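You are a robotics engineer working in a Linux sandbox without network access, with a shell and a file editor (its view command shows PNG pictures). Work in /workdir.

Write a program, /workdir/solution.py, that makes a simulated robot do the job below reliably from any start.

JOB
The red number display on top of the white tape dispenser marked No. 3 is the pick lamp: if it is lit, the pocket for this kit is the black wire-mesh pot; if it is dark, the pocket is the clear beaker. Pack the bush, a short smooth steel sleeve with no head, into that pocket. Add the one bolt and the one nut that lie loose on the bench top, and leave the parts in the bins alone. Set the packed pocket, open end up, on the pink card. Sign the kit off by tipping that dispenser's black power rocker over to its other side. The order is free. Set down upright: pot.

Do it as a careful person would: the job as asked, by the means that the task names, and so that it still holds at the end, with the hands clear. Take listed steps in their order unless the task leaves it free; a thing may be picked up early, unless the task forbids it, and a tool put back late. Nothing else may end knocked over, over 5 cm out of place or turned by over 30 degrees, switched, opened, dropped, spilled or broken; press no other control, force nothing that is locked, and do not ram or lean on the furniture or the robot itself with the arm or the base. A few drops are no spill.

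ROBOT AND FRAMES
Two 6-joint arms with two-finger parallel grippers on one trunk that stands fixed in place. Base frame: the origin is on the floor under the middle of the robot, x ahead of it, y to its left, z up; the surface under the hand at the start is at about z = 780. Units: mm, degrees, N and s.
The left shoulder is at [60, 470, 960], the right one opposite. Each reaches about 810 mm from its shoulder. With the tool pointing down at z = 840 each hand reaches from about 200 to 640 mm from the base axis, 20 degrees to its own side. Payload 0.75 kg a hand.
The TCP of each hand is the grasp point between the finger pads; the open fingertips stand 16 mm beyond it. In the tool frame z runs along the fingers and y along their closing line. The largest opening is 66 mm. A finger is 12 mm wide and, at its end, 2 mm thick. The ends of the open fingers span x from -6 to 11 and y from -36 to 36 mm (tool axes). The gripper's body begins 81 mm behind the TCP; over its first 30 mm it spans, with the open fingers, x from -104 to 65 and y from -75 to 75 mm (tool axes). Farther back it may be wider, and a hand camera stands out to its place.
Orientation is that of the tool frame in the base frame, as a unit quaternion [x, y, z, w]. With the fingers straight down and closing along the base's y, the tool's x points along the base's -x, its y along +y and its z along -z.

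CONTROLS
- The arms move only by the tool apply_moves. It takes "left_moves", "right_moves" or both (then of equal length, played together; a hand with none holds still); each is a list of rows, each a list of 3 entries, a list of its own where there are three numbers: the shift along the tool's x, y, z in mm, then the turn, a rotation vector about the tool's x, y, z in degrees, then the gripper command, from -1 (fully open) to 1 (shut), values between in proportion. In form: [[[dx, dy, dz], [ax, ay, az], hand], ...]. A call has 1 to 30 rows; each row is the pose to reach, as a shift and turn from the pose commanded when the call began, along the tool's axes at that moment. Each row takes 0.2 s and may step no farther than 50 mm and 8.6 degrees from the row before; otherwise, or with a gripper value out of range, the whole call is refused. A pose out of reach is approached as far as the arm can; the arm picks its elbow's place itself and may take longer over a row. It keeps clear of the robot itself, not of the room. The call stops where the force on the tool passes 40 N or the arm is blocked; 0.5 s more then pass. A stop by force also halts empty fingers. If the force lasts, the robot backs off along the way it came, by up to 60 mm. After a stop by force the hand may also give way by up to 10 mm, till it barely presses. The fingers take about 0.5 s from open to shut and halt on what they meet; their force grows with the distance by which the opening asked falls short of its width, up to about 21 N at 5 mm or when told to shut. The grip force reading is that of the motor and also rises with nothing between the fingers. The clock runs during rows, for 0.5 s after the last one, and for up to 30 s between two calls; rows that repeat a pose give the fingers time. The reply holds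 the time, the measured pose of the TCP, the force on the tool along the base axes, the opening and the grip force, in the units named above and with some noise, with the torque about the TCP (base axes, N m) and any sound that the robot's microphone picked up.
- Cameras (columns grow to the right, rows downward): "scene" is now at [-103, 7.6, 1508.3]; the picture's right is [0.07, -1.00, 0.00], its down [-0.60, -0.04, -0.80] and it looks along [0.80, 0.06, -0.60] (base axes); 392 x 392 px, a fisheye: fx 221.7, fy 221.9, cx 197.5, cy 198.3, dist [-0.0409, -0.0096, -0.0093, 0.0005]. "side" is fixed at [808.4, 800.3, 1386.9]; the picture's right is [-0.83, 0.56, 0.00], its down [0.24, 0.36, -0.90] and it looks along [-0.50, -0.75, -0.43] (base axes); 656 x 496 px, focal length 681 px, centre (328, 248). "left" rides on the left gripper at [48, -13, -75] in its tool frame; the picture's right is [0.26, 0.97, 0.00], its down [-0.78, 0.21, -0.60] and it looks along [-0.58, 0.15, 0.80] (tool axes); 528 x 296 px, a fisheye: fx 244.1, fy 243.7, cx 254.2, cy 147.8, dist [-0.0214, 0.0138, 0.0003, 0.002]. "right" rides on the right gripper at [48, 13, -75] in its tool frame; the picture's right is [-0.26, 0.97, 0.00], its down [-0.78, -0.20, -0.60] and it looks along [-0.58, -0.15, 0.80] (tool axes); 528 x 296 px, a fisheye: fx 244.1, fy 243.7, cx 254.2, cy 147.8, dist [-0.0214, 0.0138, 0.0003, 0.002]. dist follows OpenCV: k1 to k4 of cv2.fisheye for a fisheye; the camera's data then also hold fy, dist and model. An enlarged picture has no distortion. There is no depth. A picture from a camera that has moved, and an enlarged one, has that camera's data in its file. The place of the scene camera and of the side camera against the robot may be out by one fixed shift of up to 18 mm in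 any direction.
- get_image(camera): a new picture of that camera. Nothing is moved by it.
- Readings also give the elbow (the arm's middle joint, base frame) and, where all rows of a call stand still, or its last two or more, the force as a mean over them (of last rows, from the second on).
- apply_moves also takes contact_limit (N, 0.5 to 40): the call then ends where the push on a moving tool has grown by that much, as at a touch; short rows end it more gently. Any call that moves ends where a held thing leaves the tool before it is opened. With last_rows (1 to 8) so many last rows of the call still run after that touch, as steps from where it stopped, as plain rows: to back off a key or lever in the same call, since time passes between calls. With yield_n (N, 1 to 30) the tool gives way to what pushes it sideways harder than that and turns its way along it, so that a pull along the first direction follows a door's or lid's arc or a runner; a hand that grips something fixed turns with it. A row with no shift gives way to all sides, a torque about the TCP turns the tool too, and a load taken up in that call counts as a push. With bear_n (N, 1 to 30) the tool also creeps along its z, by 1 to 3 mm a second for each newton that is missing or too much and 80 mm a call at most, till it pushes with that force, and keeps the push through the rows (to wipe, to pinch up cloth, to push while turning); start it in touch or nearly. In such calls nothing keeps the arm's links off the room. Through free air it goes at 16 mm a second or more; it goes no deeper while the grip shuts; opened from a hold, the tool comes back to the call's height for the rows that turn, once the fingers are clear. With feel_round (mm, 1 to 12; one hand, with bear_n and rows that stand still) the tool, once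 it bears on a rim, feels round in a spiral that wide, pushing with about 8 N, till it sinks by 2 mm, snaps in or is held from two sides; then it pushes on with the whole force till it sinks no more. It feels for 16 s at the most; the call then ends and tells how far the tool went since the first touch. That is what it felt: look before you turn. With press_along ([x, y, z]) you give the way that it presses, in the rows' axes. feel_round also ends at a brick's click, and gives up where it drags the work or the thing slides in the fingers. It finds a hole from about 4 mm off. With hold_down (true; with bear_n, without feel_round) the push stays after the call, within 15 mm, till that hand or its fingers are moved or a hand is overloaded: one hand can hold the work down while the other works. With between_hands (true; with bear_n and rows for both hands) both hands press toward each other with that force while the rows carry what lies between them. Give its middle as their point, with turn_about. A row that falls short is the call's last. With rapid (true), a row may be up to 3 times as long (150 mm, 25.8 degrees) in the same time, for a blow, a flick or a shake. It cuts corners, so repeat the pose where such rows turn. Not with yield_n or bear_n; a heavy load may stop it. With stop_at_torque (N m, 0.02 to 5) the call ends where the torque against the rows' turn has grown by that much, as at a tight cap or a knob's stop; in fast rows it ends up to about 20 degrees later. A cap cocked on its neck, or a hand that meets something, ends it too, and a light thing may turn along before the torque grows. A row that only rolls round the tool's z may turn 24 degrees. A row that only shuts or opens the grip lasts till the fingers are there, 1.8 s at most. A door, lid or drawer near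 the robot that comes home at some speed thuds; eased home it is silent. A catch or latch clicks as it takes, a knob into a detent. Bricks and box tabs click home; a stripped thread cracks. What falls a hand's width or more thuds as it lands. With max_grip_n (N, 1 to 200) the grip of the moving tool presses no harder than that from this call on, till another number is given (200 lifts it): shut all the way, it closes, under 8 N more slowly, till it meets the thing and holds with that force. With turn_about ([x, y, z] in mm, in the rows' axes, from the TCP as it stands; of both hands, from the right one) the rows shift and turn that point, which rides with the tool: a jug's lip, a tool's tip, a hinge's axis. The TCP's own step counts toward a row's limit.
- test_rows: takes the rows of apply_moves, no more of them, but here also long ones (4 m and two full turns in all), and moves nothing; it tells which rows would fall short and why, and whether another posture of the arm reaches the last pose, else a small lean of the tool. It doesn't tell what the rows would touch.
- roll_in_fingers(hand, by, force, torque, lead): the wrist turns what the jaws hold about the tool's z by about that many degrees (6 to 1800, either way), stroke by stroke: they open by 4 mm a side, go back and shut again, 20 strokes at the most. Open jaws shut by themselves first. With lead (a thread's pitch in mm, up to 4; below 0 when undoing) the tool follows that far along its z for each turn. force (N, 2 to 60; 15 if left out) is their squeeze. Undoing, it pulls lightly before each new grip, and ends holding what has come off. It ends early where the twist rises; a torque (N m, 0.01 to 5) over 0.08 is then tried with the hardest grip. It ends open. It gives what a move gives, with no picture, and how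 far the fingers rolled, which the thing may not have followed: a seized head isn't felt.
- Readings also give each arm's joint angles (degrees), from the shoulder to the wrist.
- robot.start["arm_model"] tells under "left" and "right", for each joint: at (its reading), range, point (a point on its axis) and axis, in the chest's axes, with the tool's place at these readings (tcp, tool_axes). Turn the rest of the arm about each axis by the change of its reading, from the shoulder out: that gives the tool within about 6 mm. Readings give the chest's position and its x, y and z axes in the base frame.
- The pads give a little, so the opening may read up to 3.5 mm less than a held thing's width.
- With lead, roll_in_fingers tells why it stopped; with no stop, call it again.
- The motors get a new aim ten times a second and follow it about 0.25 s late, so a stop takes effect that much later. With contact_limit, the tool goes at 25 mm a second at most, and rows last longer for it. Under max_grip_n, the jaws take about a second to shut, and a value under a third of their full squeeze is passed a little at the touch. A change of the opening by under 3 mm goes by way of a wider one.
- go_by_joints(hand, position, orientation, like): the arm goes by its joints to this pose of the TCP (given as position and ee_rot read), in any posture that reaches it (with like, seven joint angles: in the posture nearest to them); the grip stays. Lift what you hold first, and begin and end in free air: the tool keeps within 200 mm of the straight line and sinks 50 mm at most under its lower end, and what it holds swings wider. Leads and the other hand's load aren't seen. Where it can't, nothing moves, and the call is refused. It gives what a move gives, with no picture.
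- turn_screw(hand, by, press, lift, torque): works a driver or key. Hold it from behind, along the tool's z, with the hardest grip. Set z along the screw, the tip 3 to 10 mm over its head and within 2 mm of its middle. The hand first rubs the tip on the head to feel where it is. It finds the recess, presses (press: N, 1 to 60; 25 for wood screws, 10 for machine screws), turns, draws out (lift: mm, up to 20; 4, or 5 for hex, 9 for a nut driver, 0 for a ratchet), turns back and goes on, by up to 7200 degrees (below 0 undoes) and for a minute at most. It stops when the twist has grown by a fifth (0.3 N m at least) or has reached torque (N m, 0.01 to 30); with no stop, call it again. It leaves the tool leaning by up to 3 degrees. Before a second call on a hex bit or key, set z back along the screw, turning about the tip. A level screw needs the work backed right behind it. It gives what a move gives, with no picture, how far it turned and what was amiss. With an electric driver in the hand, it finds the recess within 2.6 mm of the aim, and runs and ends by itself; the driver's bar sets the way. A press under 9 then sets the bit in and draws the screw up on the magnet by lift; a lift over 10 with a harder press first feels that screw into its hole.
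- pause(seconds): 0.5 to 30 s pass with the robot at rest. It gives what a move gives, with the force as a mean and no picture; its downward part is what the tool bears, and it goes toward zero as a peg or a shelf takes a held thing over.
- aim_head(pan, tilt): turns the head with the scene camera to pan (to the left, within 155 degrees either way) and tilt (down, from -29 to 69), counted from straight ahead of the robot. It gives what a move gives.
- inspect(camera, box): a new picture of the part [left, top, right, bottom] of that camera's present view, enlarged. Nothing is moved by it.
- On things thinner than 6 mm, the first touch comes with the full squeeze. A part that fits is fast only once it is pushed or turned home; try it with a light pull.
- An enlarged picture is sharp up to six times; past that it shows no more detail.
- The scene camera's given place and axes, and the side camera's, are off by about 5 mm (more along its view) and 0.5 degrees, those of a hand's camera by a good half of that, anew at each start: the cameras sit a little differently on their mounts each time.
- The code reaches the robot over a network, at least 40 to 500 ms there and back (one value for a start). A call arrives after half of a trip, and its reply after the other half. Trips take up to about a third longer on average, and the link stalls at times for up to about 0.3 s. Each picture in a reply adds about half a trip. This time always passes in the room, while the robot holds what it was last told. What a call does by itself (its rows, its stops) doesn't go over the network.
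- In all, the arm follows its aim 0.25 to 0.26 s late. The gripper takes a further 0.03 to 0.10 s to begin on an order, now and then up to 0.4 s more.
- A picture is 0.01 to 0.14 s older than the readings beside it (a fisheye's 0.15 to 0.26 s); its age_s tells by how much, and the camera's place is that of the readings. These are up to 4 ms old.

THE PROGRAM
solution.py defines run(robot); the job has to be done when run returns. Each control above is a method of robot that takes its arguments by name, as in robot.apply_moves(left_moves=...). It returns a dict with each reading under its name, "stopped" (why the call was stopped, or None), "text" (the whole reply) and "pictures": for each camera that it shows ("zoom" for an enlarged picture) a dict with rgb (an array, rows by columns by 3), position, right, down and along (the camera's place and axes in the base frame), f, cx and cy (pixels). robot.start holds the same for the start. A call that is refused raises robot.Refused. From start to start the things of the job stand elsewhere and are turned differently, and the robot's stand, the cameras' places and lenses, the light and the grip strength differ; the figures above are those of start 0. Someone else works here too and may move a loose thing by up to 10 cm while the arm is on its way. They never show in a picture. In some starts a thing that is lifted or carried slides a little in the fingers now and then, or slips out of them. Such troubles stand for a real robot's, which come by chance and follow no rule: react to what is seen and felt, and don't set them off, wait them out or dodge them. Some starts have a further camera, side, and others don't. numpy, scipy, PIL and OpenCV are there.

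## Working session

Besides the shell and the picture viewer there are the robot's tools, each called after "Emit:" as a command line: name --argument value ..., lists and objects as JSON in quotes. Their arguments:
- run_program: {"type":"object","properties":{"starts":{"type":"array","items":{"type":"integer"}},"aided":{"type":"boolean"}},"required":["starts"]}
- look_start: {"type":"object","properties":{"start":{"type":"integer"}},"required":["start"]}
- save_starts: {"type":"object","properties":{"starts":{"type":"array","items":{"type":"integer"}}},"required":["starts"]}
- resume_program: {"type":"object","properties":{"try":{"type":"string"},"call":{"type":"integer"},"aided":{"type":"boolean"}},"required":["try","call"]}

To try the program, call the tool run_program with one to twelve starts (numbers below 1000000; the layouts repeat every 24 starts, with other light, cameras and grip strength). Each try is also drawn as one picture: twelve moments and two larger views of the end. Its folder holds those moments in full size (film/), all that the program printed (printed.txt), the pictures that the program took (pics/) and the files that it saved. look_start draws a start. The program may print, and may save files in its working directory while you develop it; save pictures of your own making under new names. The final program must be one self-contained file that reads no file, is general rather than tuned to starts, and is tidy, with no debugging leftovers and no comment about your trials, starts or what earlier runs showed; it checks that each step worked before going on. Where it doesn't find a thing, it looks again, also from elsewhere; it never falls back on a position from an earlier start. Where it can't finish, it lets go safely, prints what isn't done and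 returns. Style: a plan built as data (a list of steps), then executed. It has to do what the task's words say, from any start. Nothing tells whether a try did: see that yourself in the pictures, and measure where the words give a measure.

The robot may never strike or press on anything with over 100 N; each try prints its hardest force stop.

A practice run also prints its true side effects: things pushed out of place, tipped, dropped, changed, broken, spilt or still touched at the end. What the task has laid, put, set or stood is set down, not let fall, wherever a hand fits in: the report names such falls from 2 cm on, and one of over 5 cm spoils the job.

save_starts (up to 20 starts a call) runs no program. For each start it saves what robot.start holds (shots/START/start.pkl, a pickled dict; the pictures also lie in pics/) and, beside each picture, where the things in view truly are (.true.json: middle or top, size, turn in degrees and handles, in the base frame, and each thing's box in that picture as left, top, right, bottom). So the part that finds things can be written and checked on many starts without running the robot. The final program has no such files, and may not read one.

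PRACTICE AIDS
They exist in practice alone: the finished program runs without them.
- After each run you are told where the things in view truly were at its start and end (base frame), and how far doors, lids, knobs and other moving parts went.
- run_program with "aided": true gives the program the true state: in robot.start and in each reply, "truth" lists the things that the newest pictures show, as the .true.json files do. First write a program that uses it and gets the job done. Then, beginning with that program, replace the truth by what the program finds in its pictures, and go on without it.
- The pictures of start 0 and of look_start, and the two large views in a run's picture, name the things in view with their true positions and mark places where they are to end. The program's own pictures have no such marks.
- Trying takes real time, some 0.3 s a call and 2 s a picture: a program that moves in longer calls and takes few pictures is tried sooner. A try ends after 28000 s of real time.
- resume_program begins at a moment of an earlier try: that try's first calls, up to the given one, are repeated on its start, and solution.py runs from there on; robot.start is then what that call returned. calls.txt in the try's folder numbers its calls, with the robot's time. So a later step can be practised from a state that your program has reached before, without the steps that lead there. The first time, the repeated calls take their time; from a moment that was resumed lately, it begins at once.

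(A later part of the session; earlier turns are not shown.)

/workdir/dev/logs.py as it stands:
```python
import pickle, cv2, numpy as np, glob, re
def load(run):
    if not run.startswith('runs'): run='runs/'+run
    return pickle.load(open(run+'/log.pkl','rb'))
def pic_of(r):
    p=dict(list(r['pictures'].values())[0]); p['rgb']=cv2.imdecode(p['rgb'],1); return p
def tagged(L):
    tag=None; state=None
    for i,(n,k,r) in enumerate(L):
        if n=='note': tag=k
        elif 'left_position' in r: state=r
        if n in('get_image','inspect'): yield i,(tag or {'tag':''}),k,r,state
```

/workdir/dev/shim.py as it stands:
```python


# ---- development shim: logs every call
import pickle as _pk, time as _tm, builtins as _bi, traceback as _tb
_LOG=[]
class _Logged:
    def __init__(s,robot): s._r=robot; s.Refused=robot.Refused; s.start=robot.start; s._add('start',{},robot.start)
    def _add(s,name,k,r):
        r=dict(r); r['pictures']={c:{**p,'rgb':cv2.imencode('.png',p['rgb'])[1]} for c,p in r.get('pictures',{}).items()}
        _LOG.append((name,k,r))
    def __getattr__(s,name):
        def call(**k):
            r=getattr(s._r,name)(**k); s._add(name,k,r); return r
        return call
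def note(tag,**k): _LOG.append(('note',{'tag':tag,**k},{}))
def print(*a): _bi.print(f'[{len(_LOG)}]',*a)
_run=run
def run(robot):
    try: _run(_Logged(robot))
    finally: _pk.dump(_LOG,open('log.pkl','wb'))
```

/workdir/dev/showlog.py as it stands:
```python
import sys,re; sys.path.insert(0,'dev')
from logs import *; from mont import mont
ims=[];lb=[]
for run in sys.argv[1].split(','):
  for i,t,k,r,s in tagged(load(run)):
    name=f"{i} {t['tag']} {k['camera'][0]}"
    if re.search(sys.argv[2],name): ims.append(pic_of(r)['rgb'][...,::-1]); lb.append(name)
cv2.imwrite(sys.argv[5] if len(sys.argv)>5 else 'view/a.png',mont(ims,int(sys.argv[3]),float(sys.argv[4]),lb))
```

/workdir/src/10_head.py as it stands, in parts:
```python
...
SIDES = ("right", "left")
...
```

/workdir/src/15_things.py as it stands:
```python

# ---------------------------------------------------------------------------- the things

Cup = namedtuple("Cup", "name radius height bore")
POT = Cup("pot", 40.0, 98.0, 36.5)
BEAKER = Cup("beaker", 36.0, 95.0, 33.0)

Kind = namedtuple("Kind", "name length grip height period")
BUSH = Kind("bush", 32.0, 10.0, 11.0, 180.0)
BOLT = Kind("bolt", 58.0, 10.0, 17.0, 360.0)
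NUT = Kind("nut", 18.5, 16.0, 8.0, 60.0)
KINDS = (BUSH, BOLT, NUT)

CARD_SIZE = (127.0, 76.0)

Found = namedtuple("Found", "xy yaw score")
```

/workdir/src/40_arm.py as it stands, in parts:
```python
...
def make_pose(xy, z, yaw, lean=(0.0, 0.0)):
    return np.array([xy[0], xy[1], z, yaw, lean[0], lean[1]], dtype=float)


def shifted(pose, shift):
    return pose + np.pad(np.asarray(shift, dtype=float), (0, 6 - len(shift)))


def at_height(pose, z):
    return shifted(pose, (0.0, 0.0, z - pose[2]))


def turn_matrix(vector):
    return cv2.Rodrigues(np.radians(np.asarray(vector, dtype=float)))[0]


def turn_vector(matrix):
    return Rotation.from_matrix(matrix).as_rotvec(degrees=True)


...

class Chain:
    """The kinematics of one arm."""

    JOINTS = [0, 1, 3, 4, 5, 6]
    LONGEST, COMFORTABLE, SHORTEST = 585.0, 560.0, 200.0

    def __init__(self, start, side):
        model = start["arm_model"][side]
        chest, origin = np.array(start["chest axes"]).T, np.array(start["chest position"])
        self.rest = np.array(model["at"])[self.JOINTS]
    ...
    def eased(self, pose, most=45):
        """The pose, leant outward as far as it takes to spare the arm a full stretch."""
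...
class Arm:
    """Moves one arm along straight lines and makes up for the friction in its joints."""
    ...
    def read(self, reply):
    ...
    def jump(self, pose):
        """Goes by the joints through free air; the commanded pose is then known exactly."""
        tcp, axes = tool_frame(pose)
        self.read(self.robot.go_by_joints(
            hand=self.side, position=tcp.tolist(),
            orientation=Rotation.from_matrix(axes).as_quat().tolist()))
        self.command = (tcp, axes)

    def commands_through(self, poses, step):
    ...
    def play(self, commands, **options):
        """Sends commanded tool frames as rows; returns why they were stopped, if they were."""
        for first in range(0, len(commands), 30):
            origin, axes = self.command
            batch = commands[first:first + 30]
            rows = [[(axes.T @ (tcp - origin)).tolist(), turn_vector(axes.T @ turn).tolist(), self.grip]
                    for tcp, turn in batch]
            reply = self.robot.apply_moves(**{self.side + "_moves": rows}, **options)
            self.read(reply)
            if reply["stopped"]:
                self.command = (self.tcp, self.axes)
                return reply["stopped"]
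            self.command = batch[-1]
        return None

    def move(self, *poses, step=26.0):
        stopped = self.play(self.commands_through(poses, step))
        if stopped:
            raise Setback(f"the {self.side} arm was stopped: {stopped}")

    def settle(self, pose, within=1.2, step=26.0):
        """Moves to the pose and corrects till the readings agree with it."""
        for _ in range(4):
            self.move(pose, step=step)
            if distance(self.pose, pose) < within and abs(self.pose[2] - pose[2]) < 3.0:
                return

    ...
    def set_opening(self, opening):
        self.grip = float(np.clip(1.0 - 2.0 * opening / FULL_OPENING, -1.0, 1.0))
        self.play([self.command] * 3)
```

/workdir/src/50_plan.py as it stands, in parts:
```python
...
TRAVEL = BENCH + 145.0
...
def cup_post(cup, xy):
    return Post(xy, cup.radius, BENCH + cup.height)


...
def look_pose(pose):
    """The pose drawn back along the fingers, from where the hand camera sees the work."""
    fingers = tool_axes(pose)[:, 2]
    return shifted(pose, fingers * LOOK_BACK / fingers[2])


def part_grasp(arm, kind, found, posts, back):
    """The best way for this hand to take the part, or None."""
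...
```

View /workdir/view/a.png

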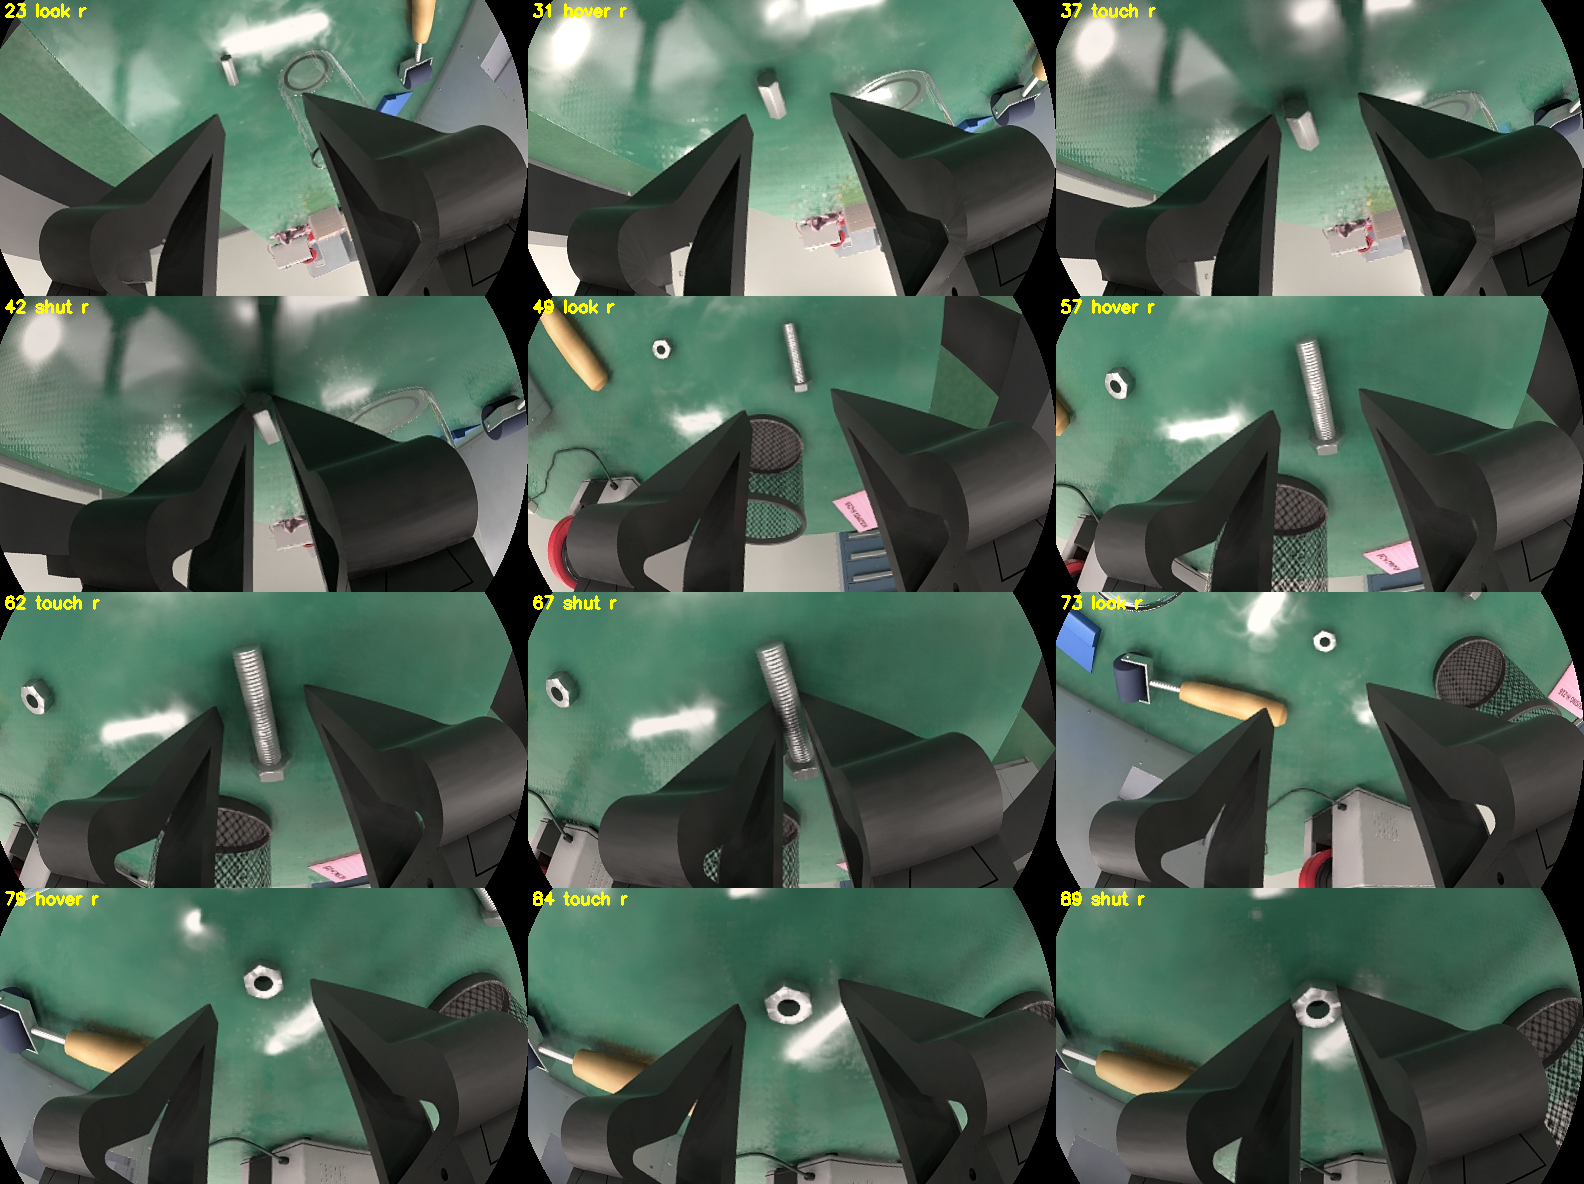

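View /workdir/view/b.png

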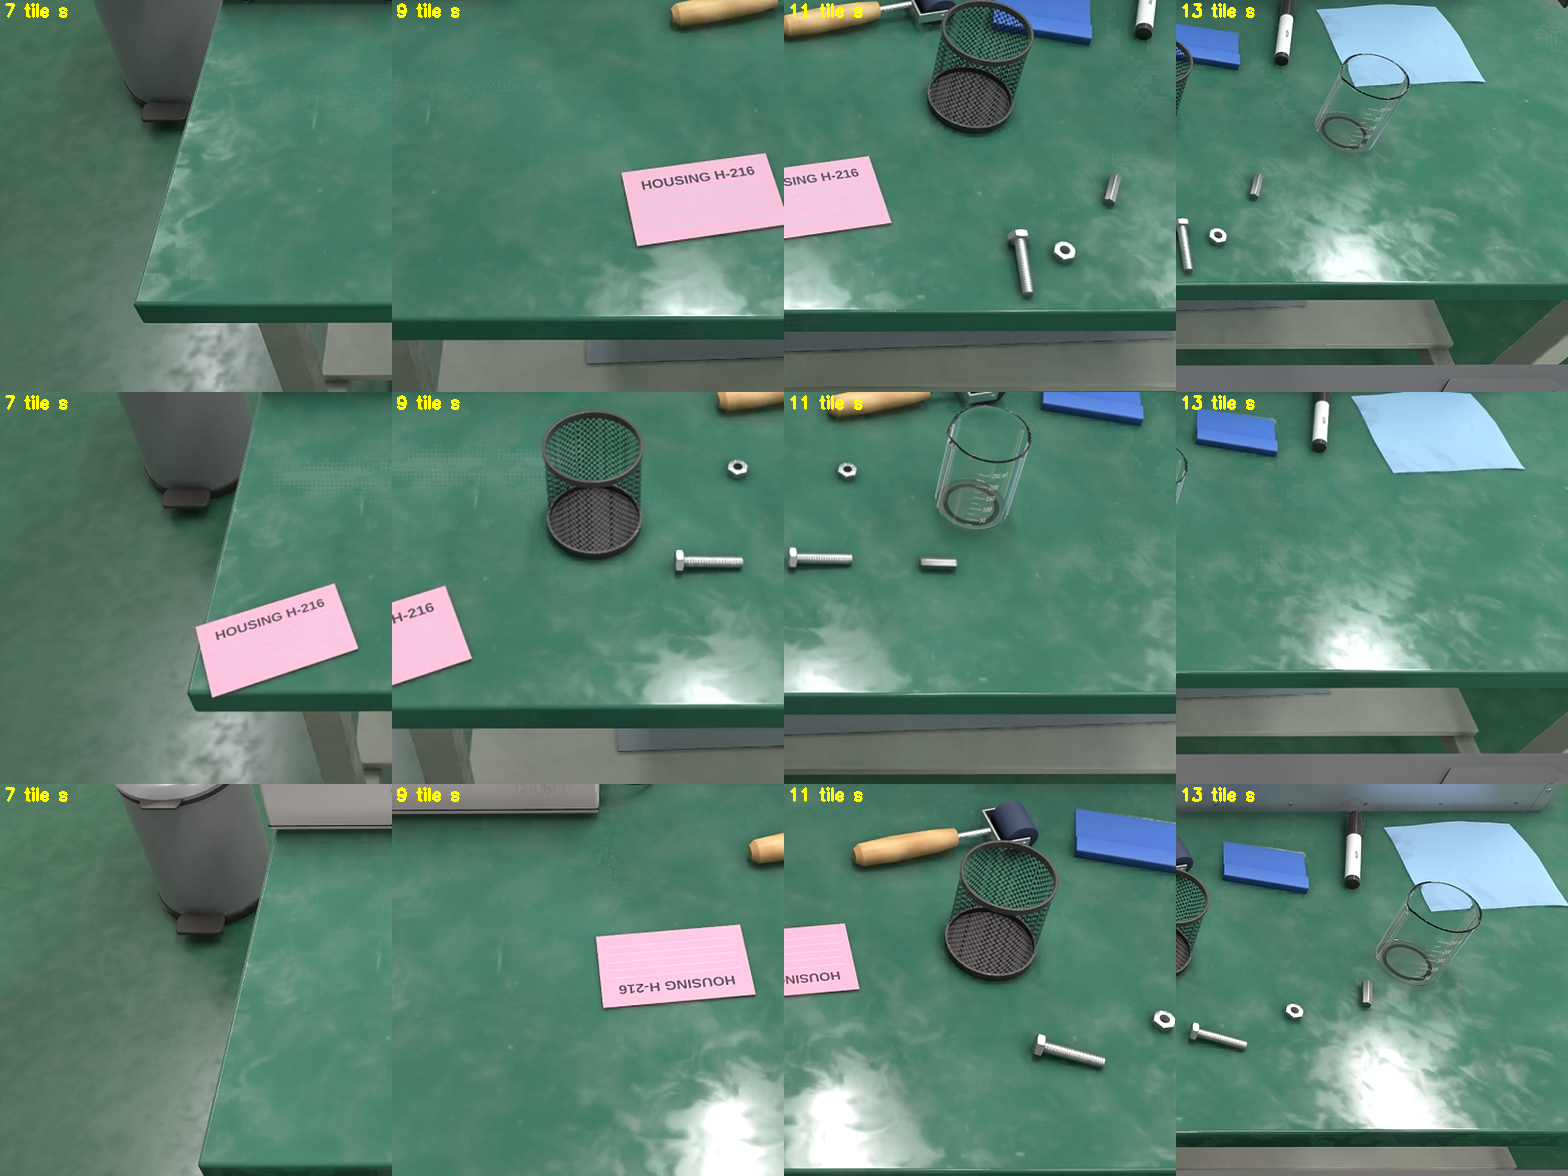

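```bash
cd /workdir; python3 - <<'E'
import sys; sys.path.insert(0,'dev')
from logs import *
L=load('007_start24')
for t in L[0][2]['truth']: print(t)
E
python3 dev/showlog.py 007_start24,007_start26 '(sw|dispenser)' 3 1 view/a.png
```

```text
{'name': 'steel spacer', 'centre': [409.0, -343.0, 785.0], 'size': [32.0, 10.0, 11.0], 'yaw': -24.0, 'tilt': 0, 'foot_top_z': [780.0, 791.0]}
{'name': 'pen pot', 'centre': [519.0, -233.0, 829.0], 'size': [80.0, 80.0, 98.0], 'yaw': -28.0, 'tilt': 0, 'foot_top_z': [780.0, 878.0]}
{'name': 'bolt', 'centre': [330.0, -247.0, 789.0], 'size': [58.0, 20.0, 17.0], 'yaw': 177.0, 'tilt': 0, 'foot_top_z': [780.0, 797.0]}
{'name': 'nut', 'centre': [343.0, -285.0, 784.0], 'size': [19.0, 16.0, 8.0], 'yaw': 41.0, 'tilt': 0, 'foot_top_z': [780.0, 788.0]}
{'name': 'index card', 'centre': [402.0, -73.0, 781.0], 'size': [127.0, 76.0, 2.0], 'yaw': -80.0, 'tilt': 0, 'foot_top_z': [780.0, 782.0]}
{'name': 'third dispenser power switch', 'centre': [698.0, 279.0, 939.0], 'handles': [[698.0, 287.0, 940.0]], 'moves': 'turns', 'axis': [-1.0, 0.0, 0.0], 'pivot': [698.0, 279.0, 938.0], 'now': 7.0, 'shut_open': [-7.0, 7.0]}
```

View /workdir/view/a.png

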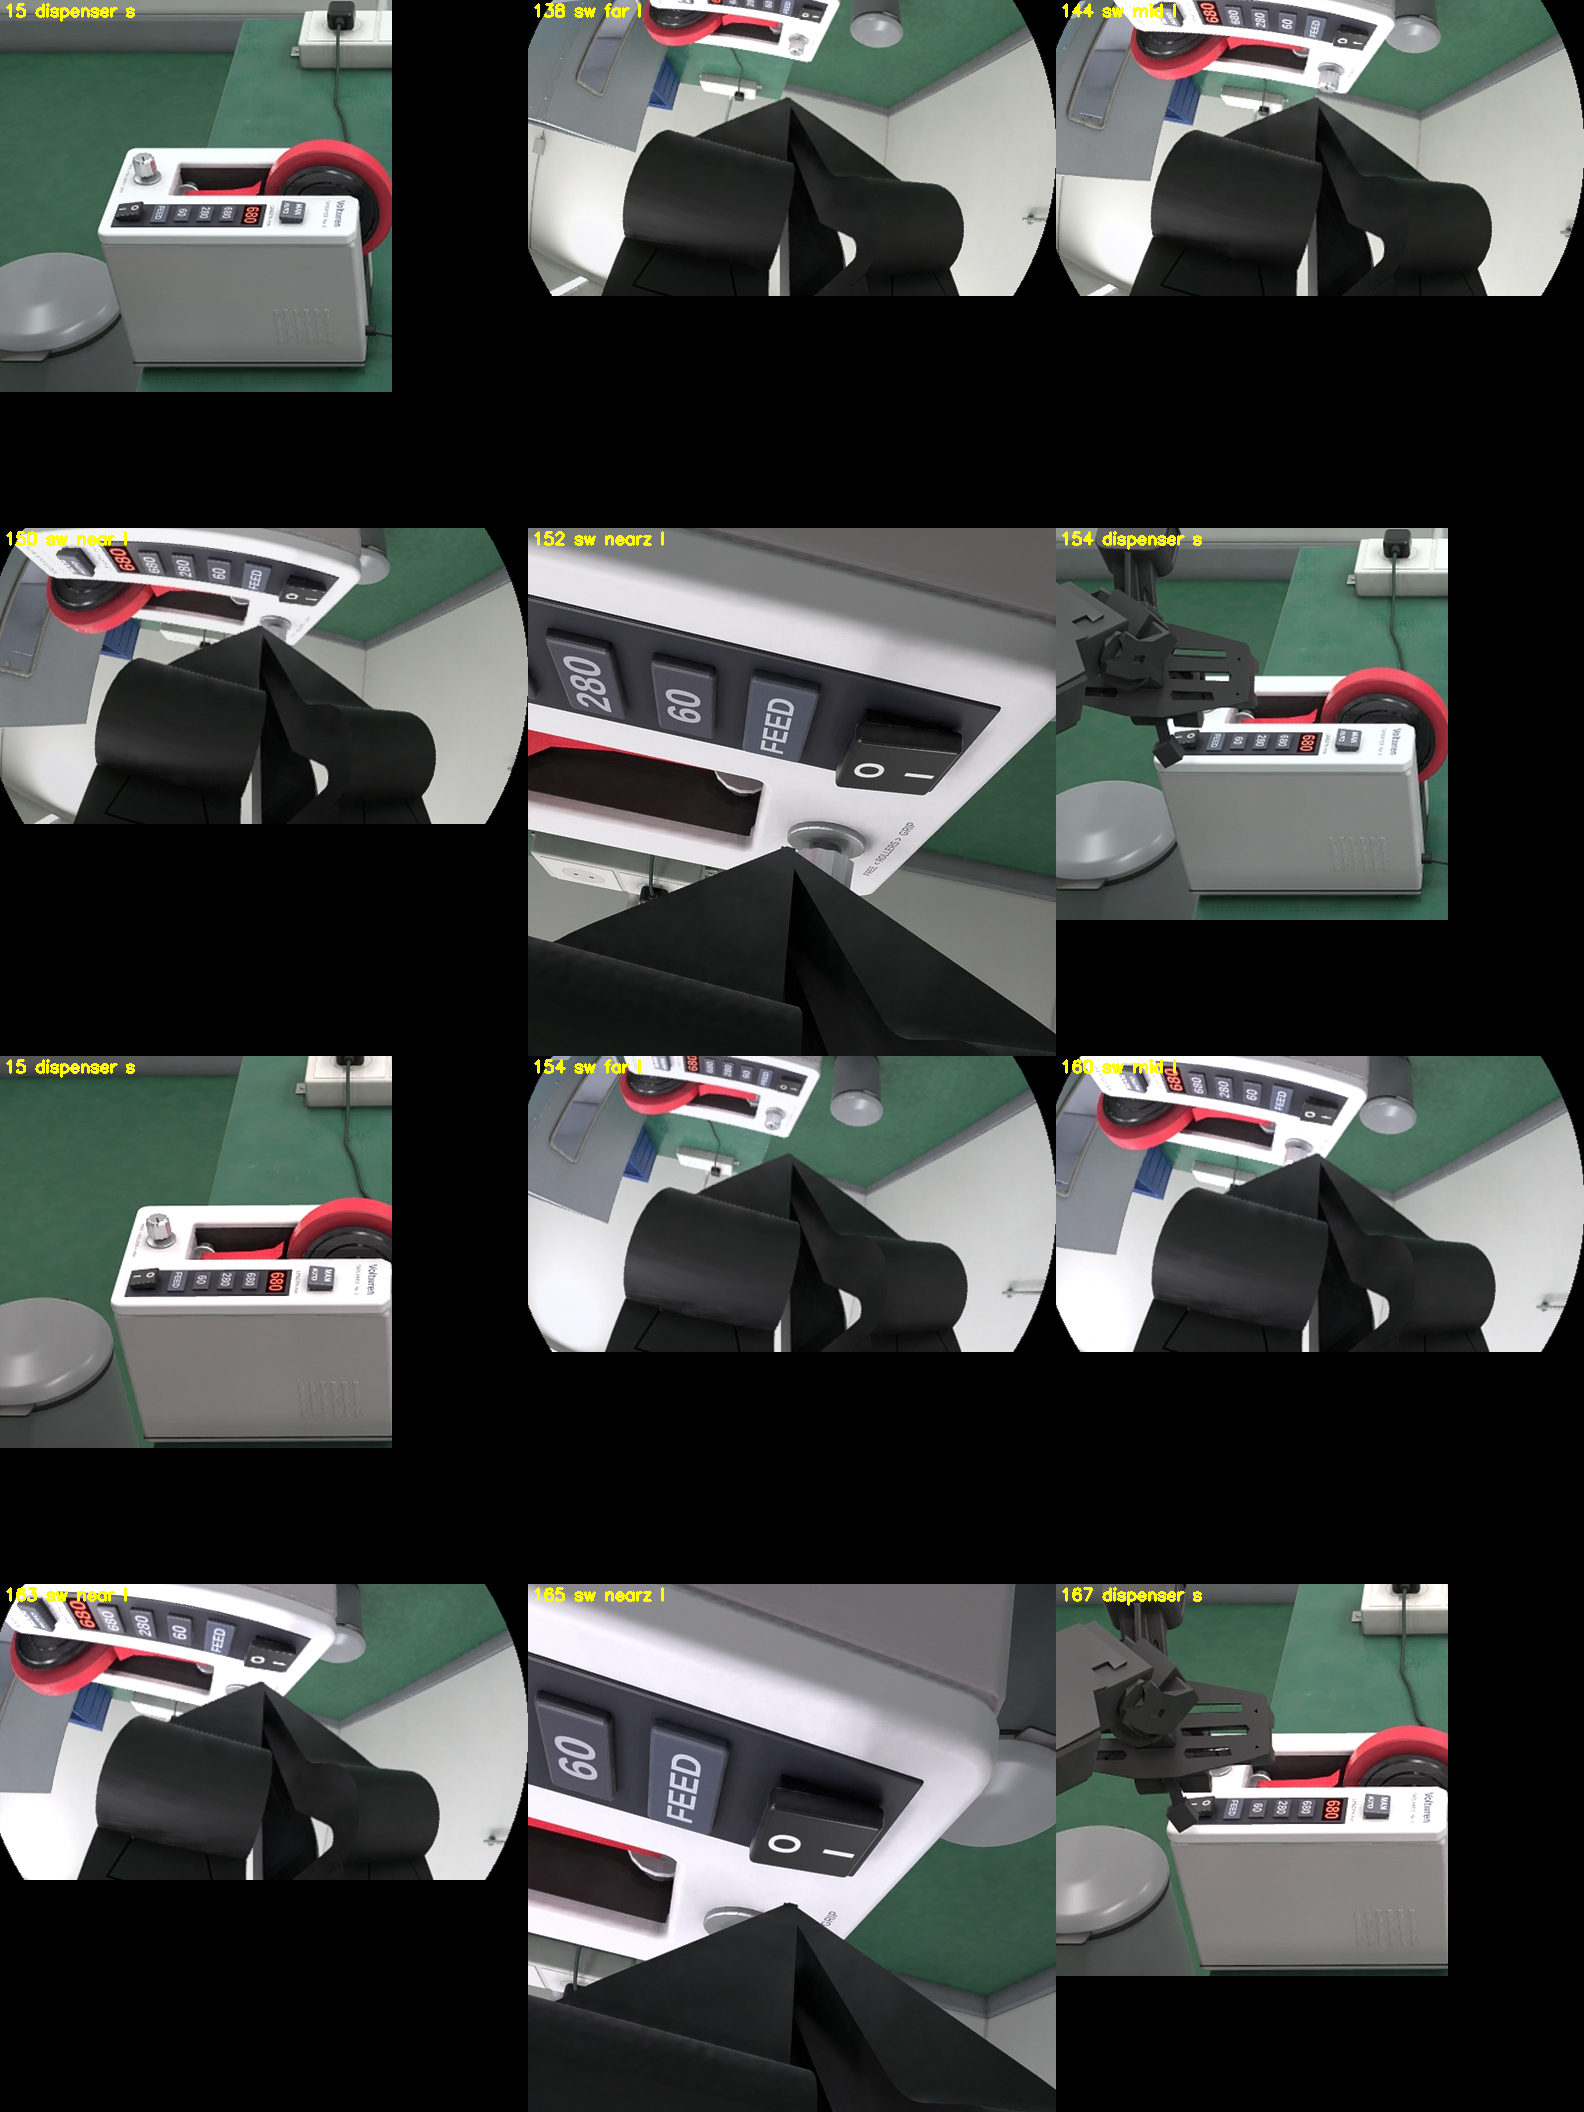

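```bash
cd /workdir; python3 - <<'E'
s=open('src/40_arm.py').read()
s=s.replace('''        for first in range(0, len(commands), 30):
            origin, axes = self.command
            batch''','''        commands = in_short_rows(self.command, commands)
        for first in range(0, len(commands), 30):
            origin, axes = self.command
            batch''')
s=s.replace('''class Chain:
''','''def in_short_rows(start, frames):
    """The tool frames, with more between them wherever one row could not make the step."""
    rows = []
    for (tcp, axes), (next_tcp, next_axes) in zip([start] + frames, frames):
        turn = turn_vector(next_axes @ axes.T)
        count = int(max(np.linalg.norm(next_tcp - tcp) / 45.0, np.linalg.norm(turn) / 8.0)) + 1
        for share in np.arange(1, count + 1) / count:
            rows.append((tcp + share * (next_tcp - tcp), turn_matrix(share * turn) @ axes))
    return rows


class Chain:
''',1)
open('src/40_arm.py','w').write(s)
E
cat > dev/probe5.py <<'E'

np.set_printoptions(precision=1,suppress=True,linewidth=200)
NAMES={'steel spacer':BUSH,'bolt':BOLT,'nut':NUT}
def run(robot):
    T={}
    def upd(r): T.update({t['name']:t for t in r['truth']}); return r
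    upd(robot.start)
    arms={s:Arm(robot,s) for s in SIDES}
    robot.aim_head(pan=0,tilt=48)
    for a in arms.values(): a.jump(a.home)
    upd(robot.get_image(camera='scene'))
    def hp(a,tag,box=None,**k):
        note(tag,pose=a.pose,**k); upd(robot.get_image(camera=a.side) if box is None else robot.inspect(camera=a.side,box=box))
    sw=np.array(T['third dispenser power switch']['centre'])
    P=lambda n: np.array(T[n]['centre'][:2]); F=lambda n: Found(P(n),T[n]['yaw'],1)
    def st(A,tag): print('   ',tag,A.pose[:3],A.force,A.opening)
    for (name,kind),mode in zip(NAMES.items(),('bear','contact','bear2')):
        posts=[cup_post(POT,P('pen pot'))]
        g=min([g for g in (part_grasp(a,kind,F(name),posts,sw[0]-20) for a in arms.values()) if g],key=lambda g:g.cost); A=arms[g.side]
        A.set_opening(g.opening); look=A.chain.eased(look_pose(g.pose))
        A.move(A.chain.eased(at_height(look,TRAVEL+20)),look)
        print(name,mode,g.pose)
        A.move(g.pose+(look_pose(g.pose)-g.pose)*0.25); A.move(g.pose+(look_pose(g.pose)-g.pose)*0.1,step=8); st(A,'hover')
        if mode=='contact':
            print(A.play(A.commands_through([shifted(g.pose,(0,0,-12))],1.0),contact_limit=5)); st(A,'touch')
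            r=robot.pause(seconds=0.6); A.read(r); st(A,'pause')
        else:
            r=robot.apply_moves(**{A.side+'_moves':[[[0,0,0],[0,0,0],A.grip]]*12},bear_n=1 if mode=='bear' else 3); A.read(r); print(r['stopped'],r['text'].split('time_s')[0],r['text'].split('head pan')[1][:400]); st(A,'touch')
            r=robot.pause(seconds=0.6); A.read(r); st(A,'pause')
        hp(A,'touch')
        A.set_opening(0); st(A,'shut'); hp(A,'shut')
        A.set_opening(g.opening); st(A,'open')
        A.move(look); st(A,'look'); print('   err',A.pose-look); A.jump(A.home)
    B=arms['left']; B.set_opening(0)
    p=make_pose(sw[:2]+[3,-7],941,0,(40,0))
    B.move(shifted(p,(-90,0,130))); B.move(shifted(p,(-10,0,50))); B.settle(shifted(p,(0,0,20))); hp(B,'sw near',[170,0,350,180])
    for z in (14,10,7,4,2,0,-2,-4,-6):
        B.move(shifted(p,(0,0,z))); st(B,f'z {z}'); hp(B,'sw',[170,0,350,180]); print(T['third dispenser power switch']['now'])
        if B.force[2]>22 or T['third dispenser power switch']['now']<0: break
    B.move(shifted(p,(-10,0,40))); hp(B,'sw after',[170,0,350,180]);hp(B,'sw after')
    B.move(shifted(p,(-90,0,130)),B.home)
    note('dispenser'); robot.inspect(camera='scene',box=[90,90,190,190])
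E
cat src/10_head.py src/15_things.py src/40_arm.py src/50_plan.py dev/probe5.py dev/shim.py > solution.py; python3 -c "import solution"
```

```text
(no output)
```

Emit:
run_program --starts '[26]' --aided true

```text
start 26: the program ran to its end; ended at 92 s after 61 calls; force stops 0; side effects: none; picture: runs/008_start26/film.png
truly, at the start (base frame, mm): steel spacer middle [396.0, -438.0, 785.0], turned -20.0 degrees; pen pot middle [459.0, -219.0, 829.0], turned -10.0 degrees; bolt middle [339.0, -264.0, 789.0], turned -107.0 degrees; nut middle [373.0, -353.0, 784.0], turned -23.0 degrees; index card middle [441.0, -29.0, 781.0], turned 96.0 degrees; third dispenser power switch middle [648.0, 229.0, 939.0], turned to 7.0 degrees (shut -7.0, open 7.0)
truly, at the end (base frame, mm): steel spacer middle [396.0, -437.0, 785.0], turned -19.0 degrees; pen pot middle [459.0, -219.0, 829.0], turned -10.0 degrees; bolt middle [340.0, -264.0, 789.0], turned -107.0 degrees; nut middle [373.0, -354.0, 784.0], turned -22.0 degrees; index card middle [441.0, -29.0, 781.0], turned 96.0 degrees; third dispenser power switch middle [648.0, 229.0, 939.0], turned to -7.0 degrees (shut -7.0, open 7.0); lab beaker middle [443.0, -500.0, 827.0], turned -90.0 degrees
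truly, parts that move: third dispenser power switch turns from -7 (shut) to 7 (open) degrees: 7 at the start, -7 to 7 on the way, -7 at the end; pressure roller wheel turns from 0 (shut) to 360 (open) degrees: 1.3 at the start, 1.3 to 1.3 on the way, 1.3 at the end; third dispenser feed key slides from 0 (shut) to 2 (open) mm: -0 at the start, -0 to -0 on the way, -0 at the end; third dispenser tab length key slides from 0 (shut) to 2 (open) mm: -0 at the start, -0 to -0 on the way, -0 at the end; third dispenser short length key slides from 0 (shut) to 2 (open) mm: -0 at the start, -0 to -0 on the way, -0 at the end; third dispenser long length key slides from 0 (shut) to 2 (open) mm: -0 at the start, -0 to -0 on the way, -0 at the end; third dispenser roller knob turns from -70 (shut) to 70 (open) degrees: 70 at the start, 70 to 70 on the way, 70 at the end; third dispenser mode switch turns from -7 (shut) to 7 (open) degrees: -7 at the start, -7 to -7 on the way, -7 at the end
[7] steel spacer bear [ 396. -438.  780.  -20.    0.    0.]
[9]     hover [ 395.8 -438.3  789.7] [3.3 1.1 6.4] 34.3
[10] None  , tilt: [0.1, 47.9]
[10]     touch [ 395.4 -438.2  784. ] [2.6 1.1 6.6] 34.3
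[11]     pause [ 395.1 -438.2  783.7] [1.8 0.5 6.1] 34.3
[14]     shut [ 394.5 -438.4  783.2] [ 0.  -0.6  5.3] 8.3
[17]     open [ 394.5 -438.5  783.2] [ 0.4 -0.5  1.2] 33.6
[18]     look [ 391.4 -438.4  882.4] [-1.3 -1.  -9.2] 33.6
[18]    err [-4.6 -0.4 -7.6 -0.1 -0.8 -0.2]
[21] bolt contact [ 339.  -264.   780.    73.     2.9    9.6]
[23]     hover [ 337.3 -267.2  789. ] [-9.2 -6.   4.9] 33.6
[24] stopped in row 12 (right hand): the force on the tool changed by as much as was asked; the commanded pose now lies on the row's line, as far along as the tool got
[24]     touch [ 339.  -265.   781.1] [-4.6 -1.9 -0.8] 33.5
[25]     pause [ 338.8 -265.1  781.1] [-3.2 -1.  -0.2] 33.4
[28]     shut [ 338.5 -265.1  781.2] [-3.8 -1.1 -0.3] 8.5
[31]     open [ 338.4 -265.2  781.2] [-4.4 -1.3 -0.8] 33.4
[32]     look [ 334.2 -282.   893.3] [ -0.6   0.  -10.4] 33.4
[32]    err [ 0.8  0.5  3.3 -0.1  0.4  0.4]
[35] nut bear2 [ 373. -353.  780.  -23.    0.    0.]
[37]     hover [ 374.  -352.5  790.8] [3.8 1.9 6.8] 39.7
[38] None  , tilt: [0.1, 47.9]
[38]     touch [ 373.7 -352.6  779.6] [ 3.2  1.1 11.8] 39.7
[39]     pause [ 373.7 -352.7  779.7] [ 2.4  0.8 11.5] 39.7
[42]     shut [ 373.6 -352.8  779.7] [ 3.5  1.4 10.9] 15.7
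[45]     open [ 373.9 -352.4  779.9] [2.  1.4 0.7] 40.4
[46]     look [ 363.6 -356.3  875.9] [-0.9 -1.4 -9.8] 40.7
[46]    err [ -9.4  -3.3 -14.1  -0.3  -1.9  -0.9]
[57]     z 14 [650.9 222.8 954. ] [ 6.5 -5.2  4.8] 0.0
[59] 7.0
[60]     z 10 [650.9 223.  952.7] [ 1.5 -2.4  6.1] 0.0
[62] 7.0
[63]     z 7 [651.4 222.  948.5] [ 2.4 -0.6  7. ] 0.0
[65] 6.6
[66]     z 4 [652.4 219.9 947.5] [11.9 -6.3 11.5] 0.0
[68] -7.0
```

```bash
cd /workdir; python3 dev/showlog.py 008_start26 '(sw|dispenser)' 4 0.7 view/a.png; python3 - <<'E'
import sys; sys.path.insert(0,'dev')
from logs import *
L=load('008_start26')
for i in (65,67): print(L[i][0],L[i][2]['text'][:200],'...',L[i][2]['text'][-200:], [k for k in L[i][2] if 'left' not in k and 'right' not in k])
E
```

```text
apply_moves time_s: 84.3
left_position: [644.2, 220.0, 961.6]
left_ee_rot: [0.006, 0.937, -0.002, 0.349]
left_ft_force: [11.9, -6.3, 11.5]
left_moment: [0.2, 0.39, 0.14]
left_opening: 0.0
left_gripper_force: 18.0 ... s allow a turn about the tool's z of: [210.0, -130.0]
chest position: [-0.4, 0.0, 960.1]
chest axes: [[1.0, 0.0, 0.0004], [0.0, 1.0, 0.0], [-0.0004, 0.0, 1.0]]
head pan, tilt: [0.1, 47.9]
heard: click ['stopped', 'text', 'time_s', 'chest position', 'chest axes', 'head pan, tilt', 'heard', 'truth', 'pictures']
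inspect 2.40 times; it has an f, cx and cy of its own ... 2.40 times; it has an f, cx and cy of its own ['stopped', 'text', '2.40 times; it has an f, cx and cy of its own', 'truth', 'pictures']
```

View /workdir/view/a.png

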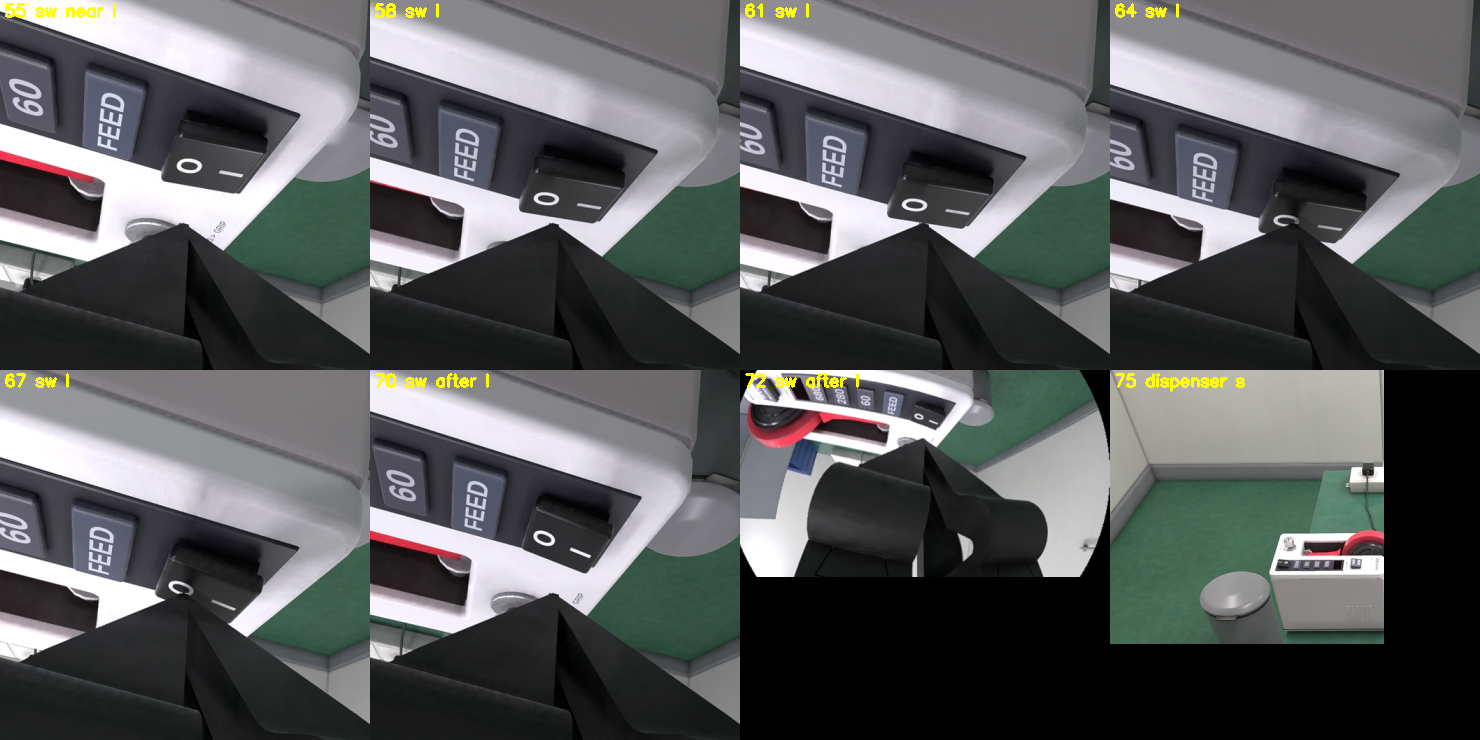

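```bash
cd /workdir; python3 dev/showlog.py 007_start26 '(home|over|entry|inside|out) ' 4 0.75 view/a.png; python3 - <<'E'
import pickle,json,numpy as np,glob
for s in range(24):
    T={}
    for f in glob.glob(f'shots/{s}/pics/*.true.json'):
        j=json.load(open(f)); j=j if isinstance(j,list) else j.get('things',j.get('truth'))
        for t in j: T[t['name']]=t
    d=lambda n:'%3d/%3d'%tuple(np.hypot(T[n]['centre'][0]-60,T[n]['centre'][1]-y) for y in(-470,470)) if n in T else '   -   '
    print(s,*[n[:4]+' '+d(n) for n in('pen pot','index card','steel spacer','bolt','nut')],T['third dispenser power switch']['centre'][:2])
E
```

```text
0 pen  516/839 inde 523/641 stee 371/884 bolt 350/766 nut 338/806 [698.0, 279.0]
1 pen  634/613 inde 709/403 stee 456/748 bolt 530/660 nut 589/751 [698.0, 229.0]
2 pen  471/796 inde 582/627 stee 337/968 bolt 346/785 nut 334/880 [648.0, 229.0]
3 pen  577/683 inde 654/525 stee 335/807 bolt 417/749 nut 465/797 [648.0, 279.0]
4 pen  446/896 inde 544/551 stee 360/670 bolt 307/773 nut 509/803 [648.0, 279.0]
5 pen  642/621 inde 564/540 stee 482/687 bolt 417/655 nut 403/859 [698.0, 279.0]
6 pen  676/586 inde 764/341 stee 447/686 bolt 482/583 nut 525/613 [648.0, 279.0]
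7 pen  612/630 inde 711/421 stee 434/788 bolt 600/445 nut 325/791 [648.0, 279.0]
8 pen  626/609 inde 704/427 stee 404/750 bolt 535/570 nut 596/762 [698.0, 229.0]
9 pen  507/742 inde 632/592 stee 406/895 bolt 437/665 nut 323/862 [698.0, 279.0]
10 pen  494/565 inde 657/408 stee 377/741 bolt 651/523 nut 527/774 [648.0, 229.0]
11 pen  559/665 inde 668/500 stee 351/800 bolt 430/778 nut 530/817 [698.0, 229.0]
12 pen  540/684 inde 585/458 stee 409/773 bolt 445/643 nut 325/793 [648.0, 179.0]
13 pen  437/754 inde 600/460 stee 318/728 bolt 495/592 nut 371/805 [648.0, 229.0]
14 pen  619/568 inde 782/399 stee 605/436 bolt 680/374 nut 457/659 [648.0, 279.0]
15 pen  618/603 inde 661/415 stee 342/754 bolt 390/647 nut 500/774 [648.0, 329.0]
16 pen  381/728 inde 614/520 stee 415/818 bolt 496/673 nut 347/826 [648.0, 279.0]
17 pen  435/746 inde 533/537 stee 273/792 bolt 318/708 nut 426/850 [648.0, 279.0]
18 pen  641/587 inde 782/307 stee 545/662 bolt 680/400 nut 636/481 [648.0, 329.0]
19 pen  554/701 inde 625/496 stee 408/710 bolt 457/636 nut 319/913 [648.0, 329.0]
20 pen  630/574 inde 733/356 stee 395/634 bolt 612/462 nut 426/655 [648.0, 329.0]
21 pen  545/699 inde 587/466 stee 287/898 bolt 385/677 nut 465/868 [648.0, 229.0]
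22 pen  485/804 inde 559/696 stee 391/859 bolt 347/757 nut 347/941 [698.0, 329.0]
23 pen  473/703 inde 585/517 stee 337/797 bolt 565/602 nut 329/735 [648.0, 279.0]
```

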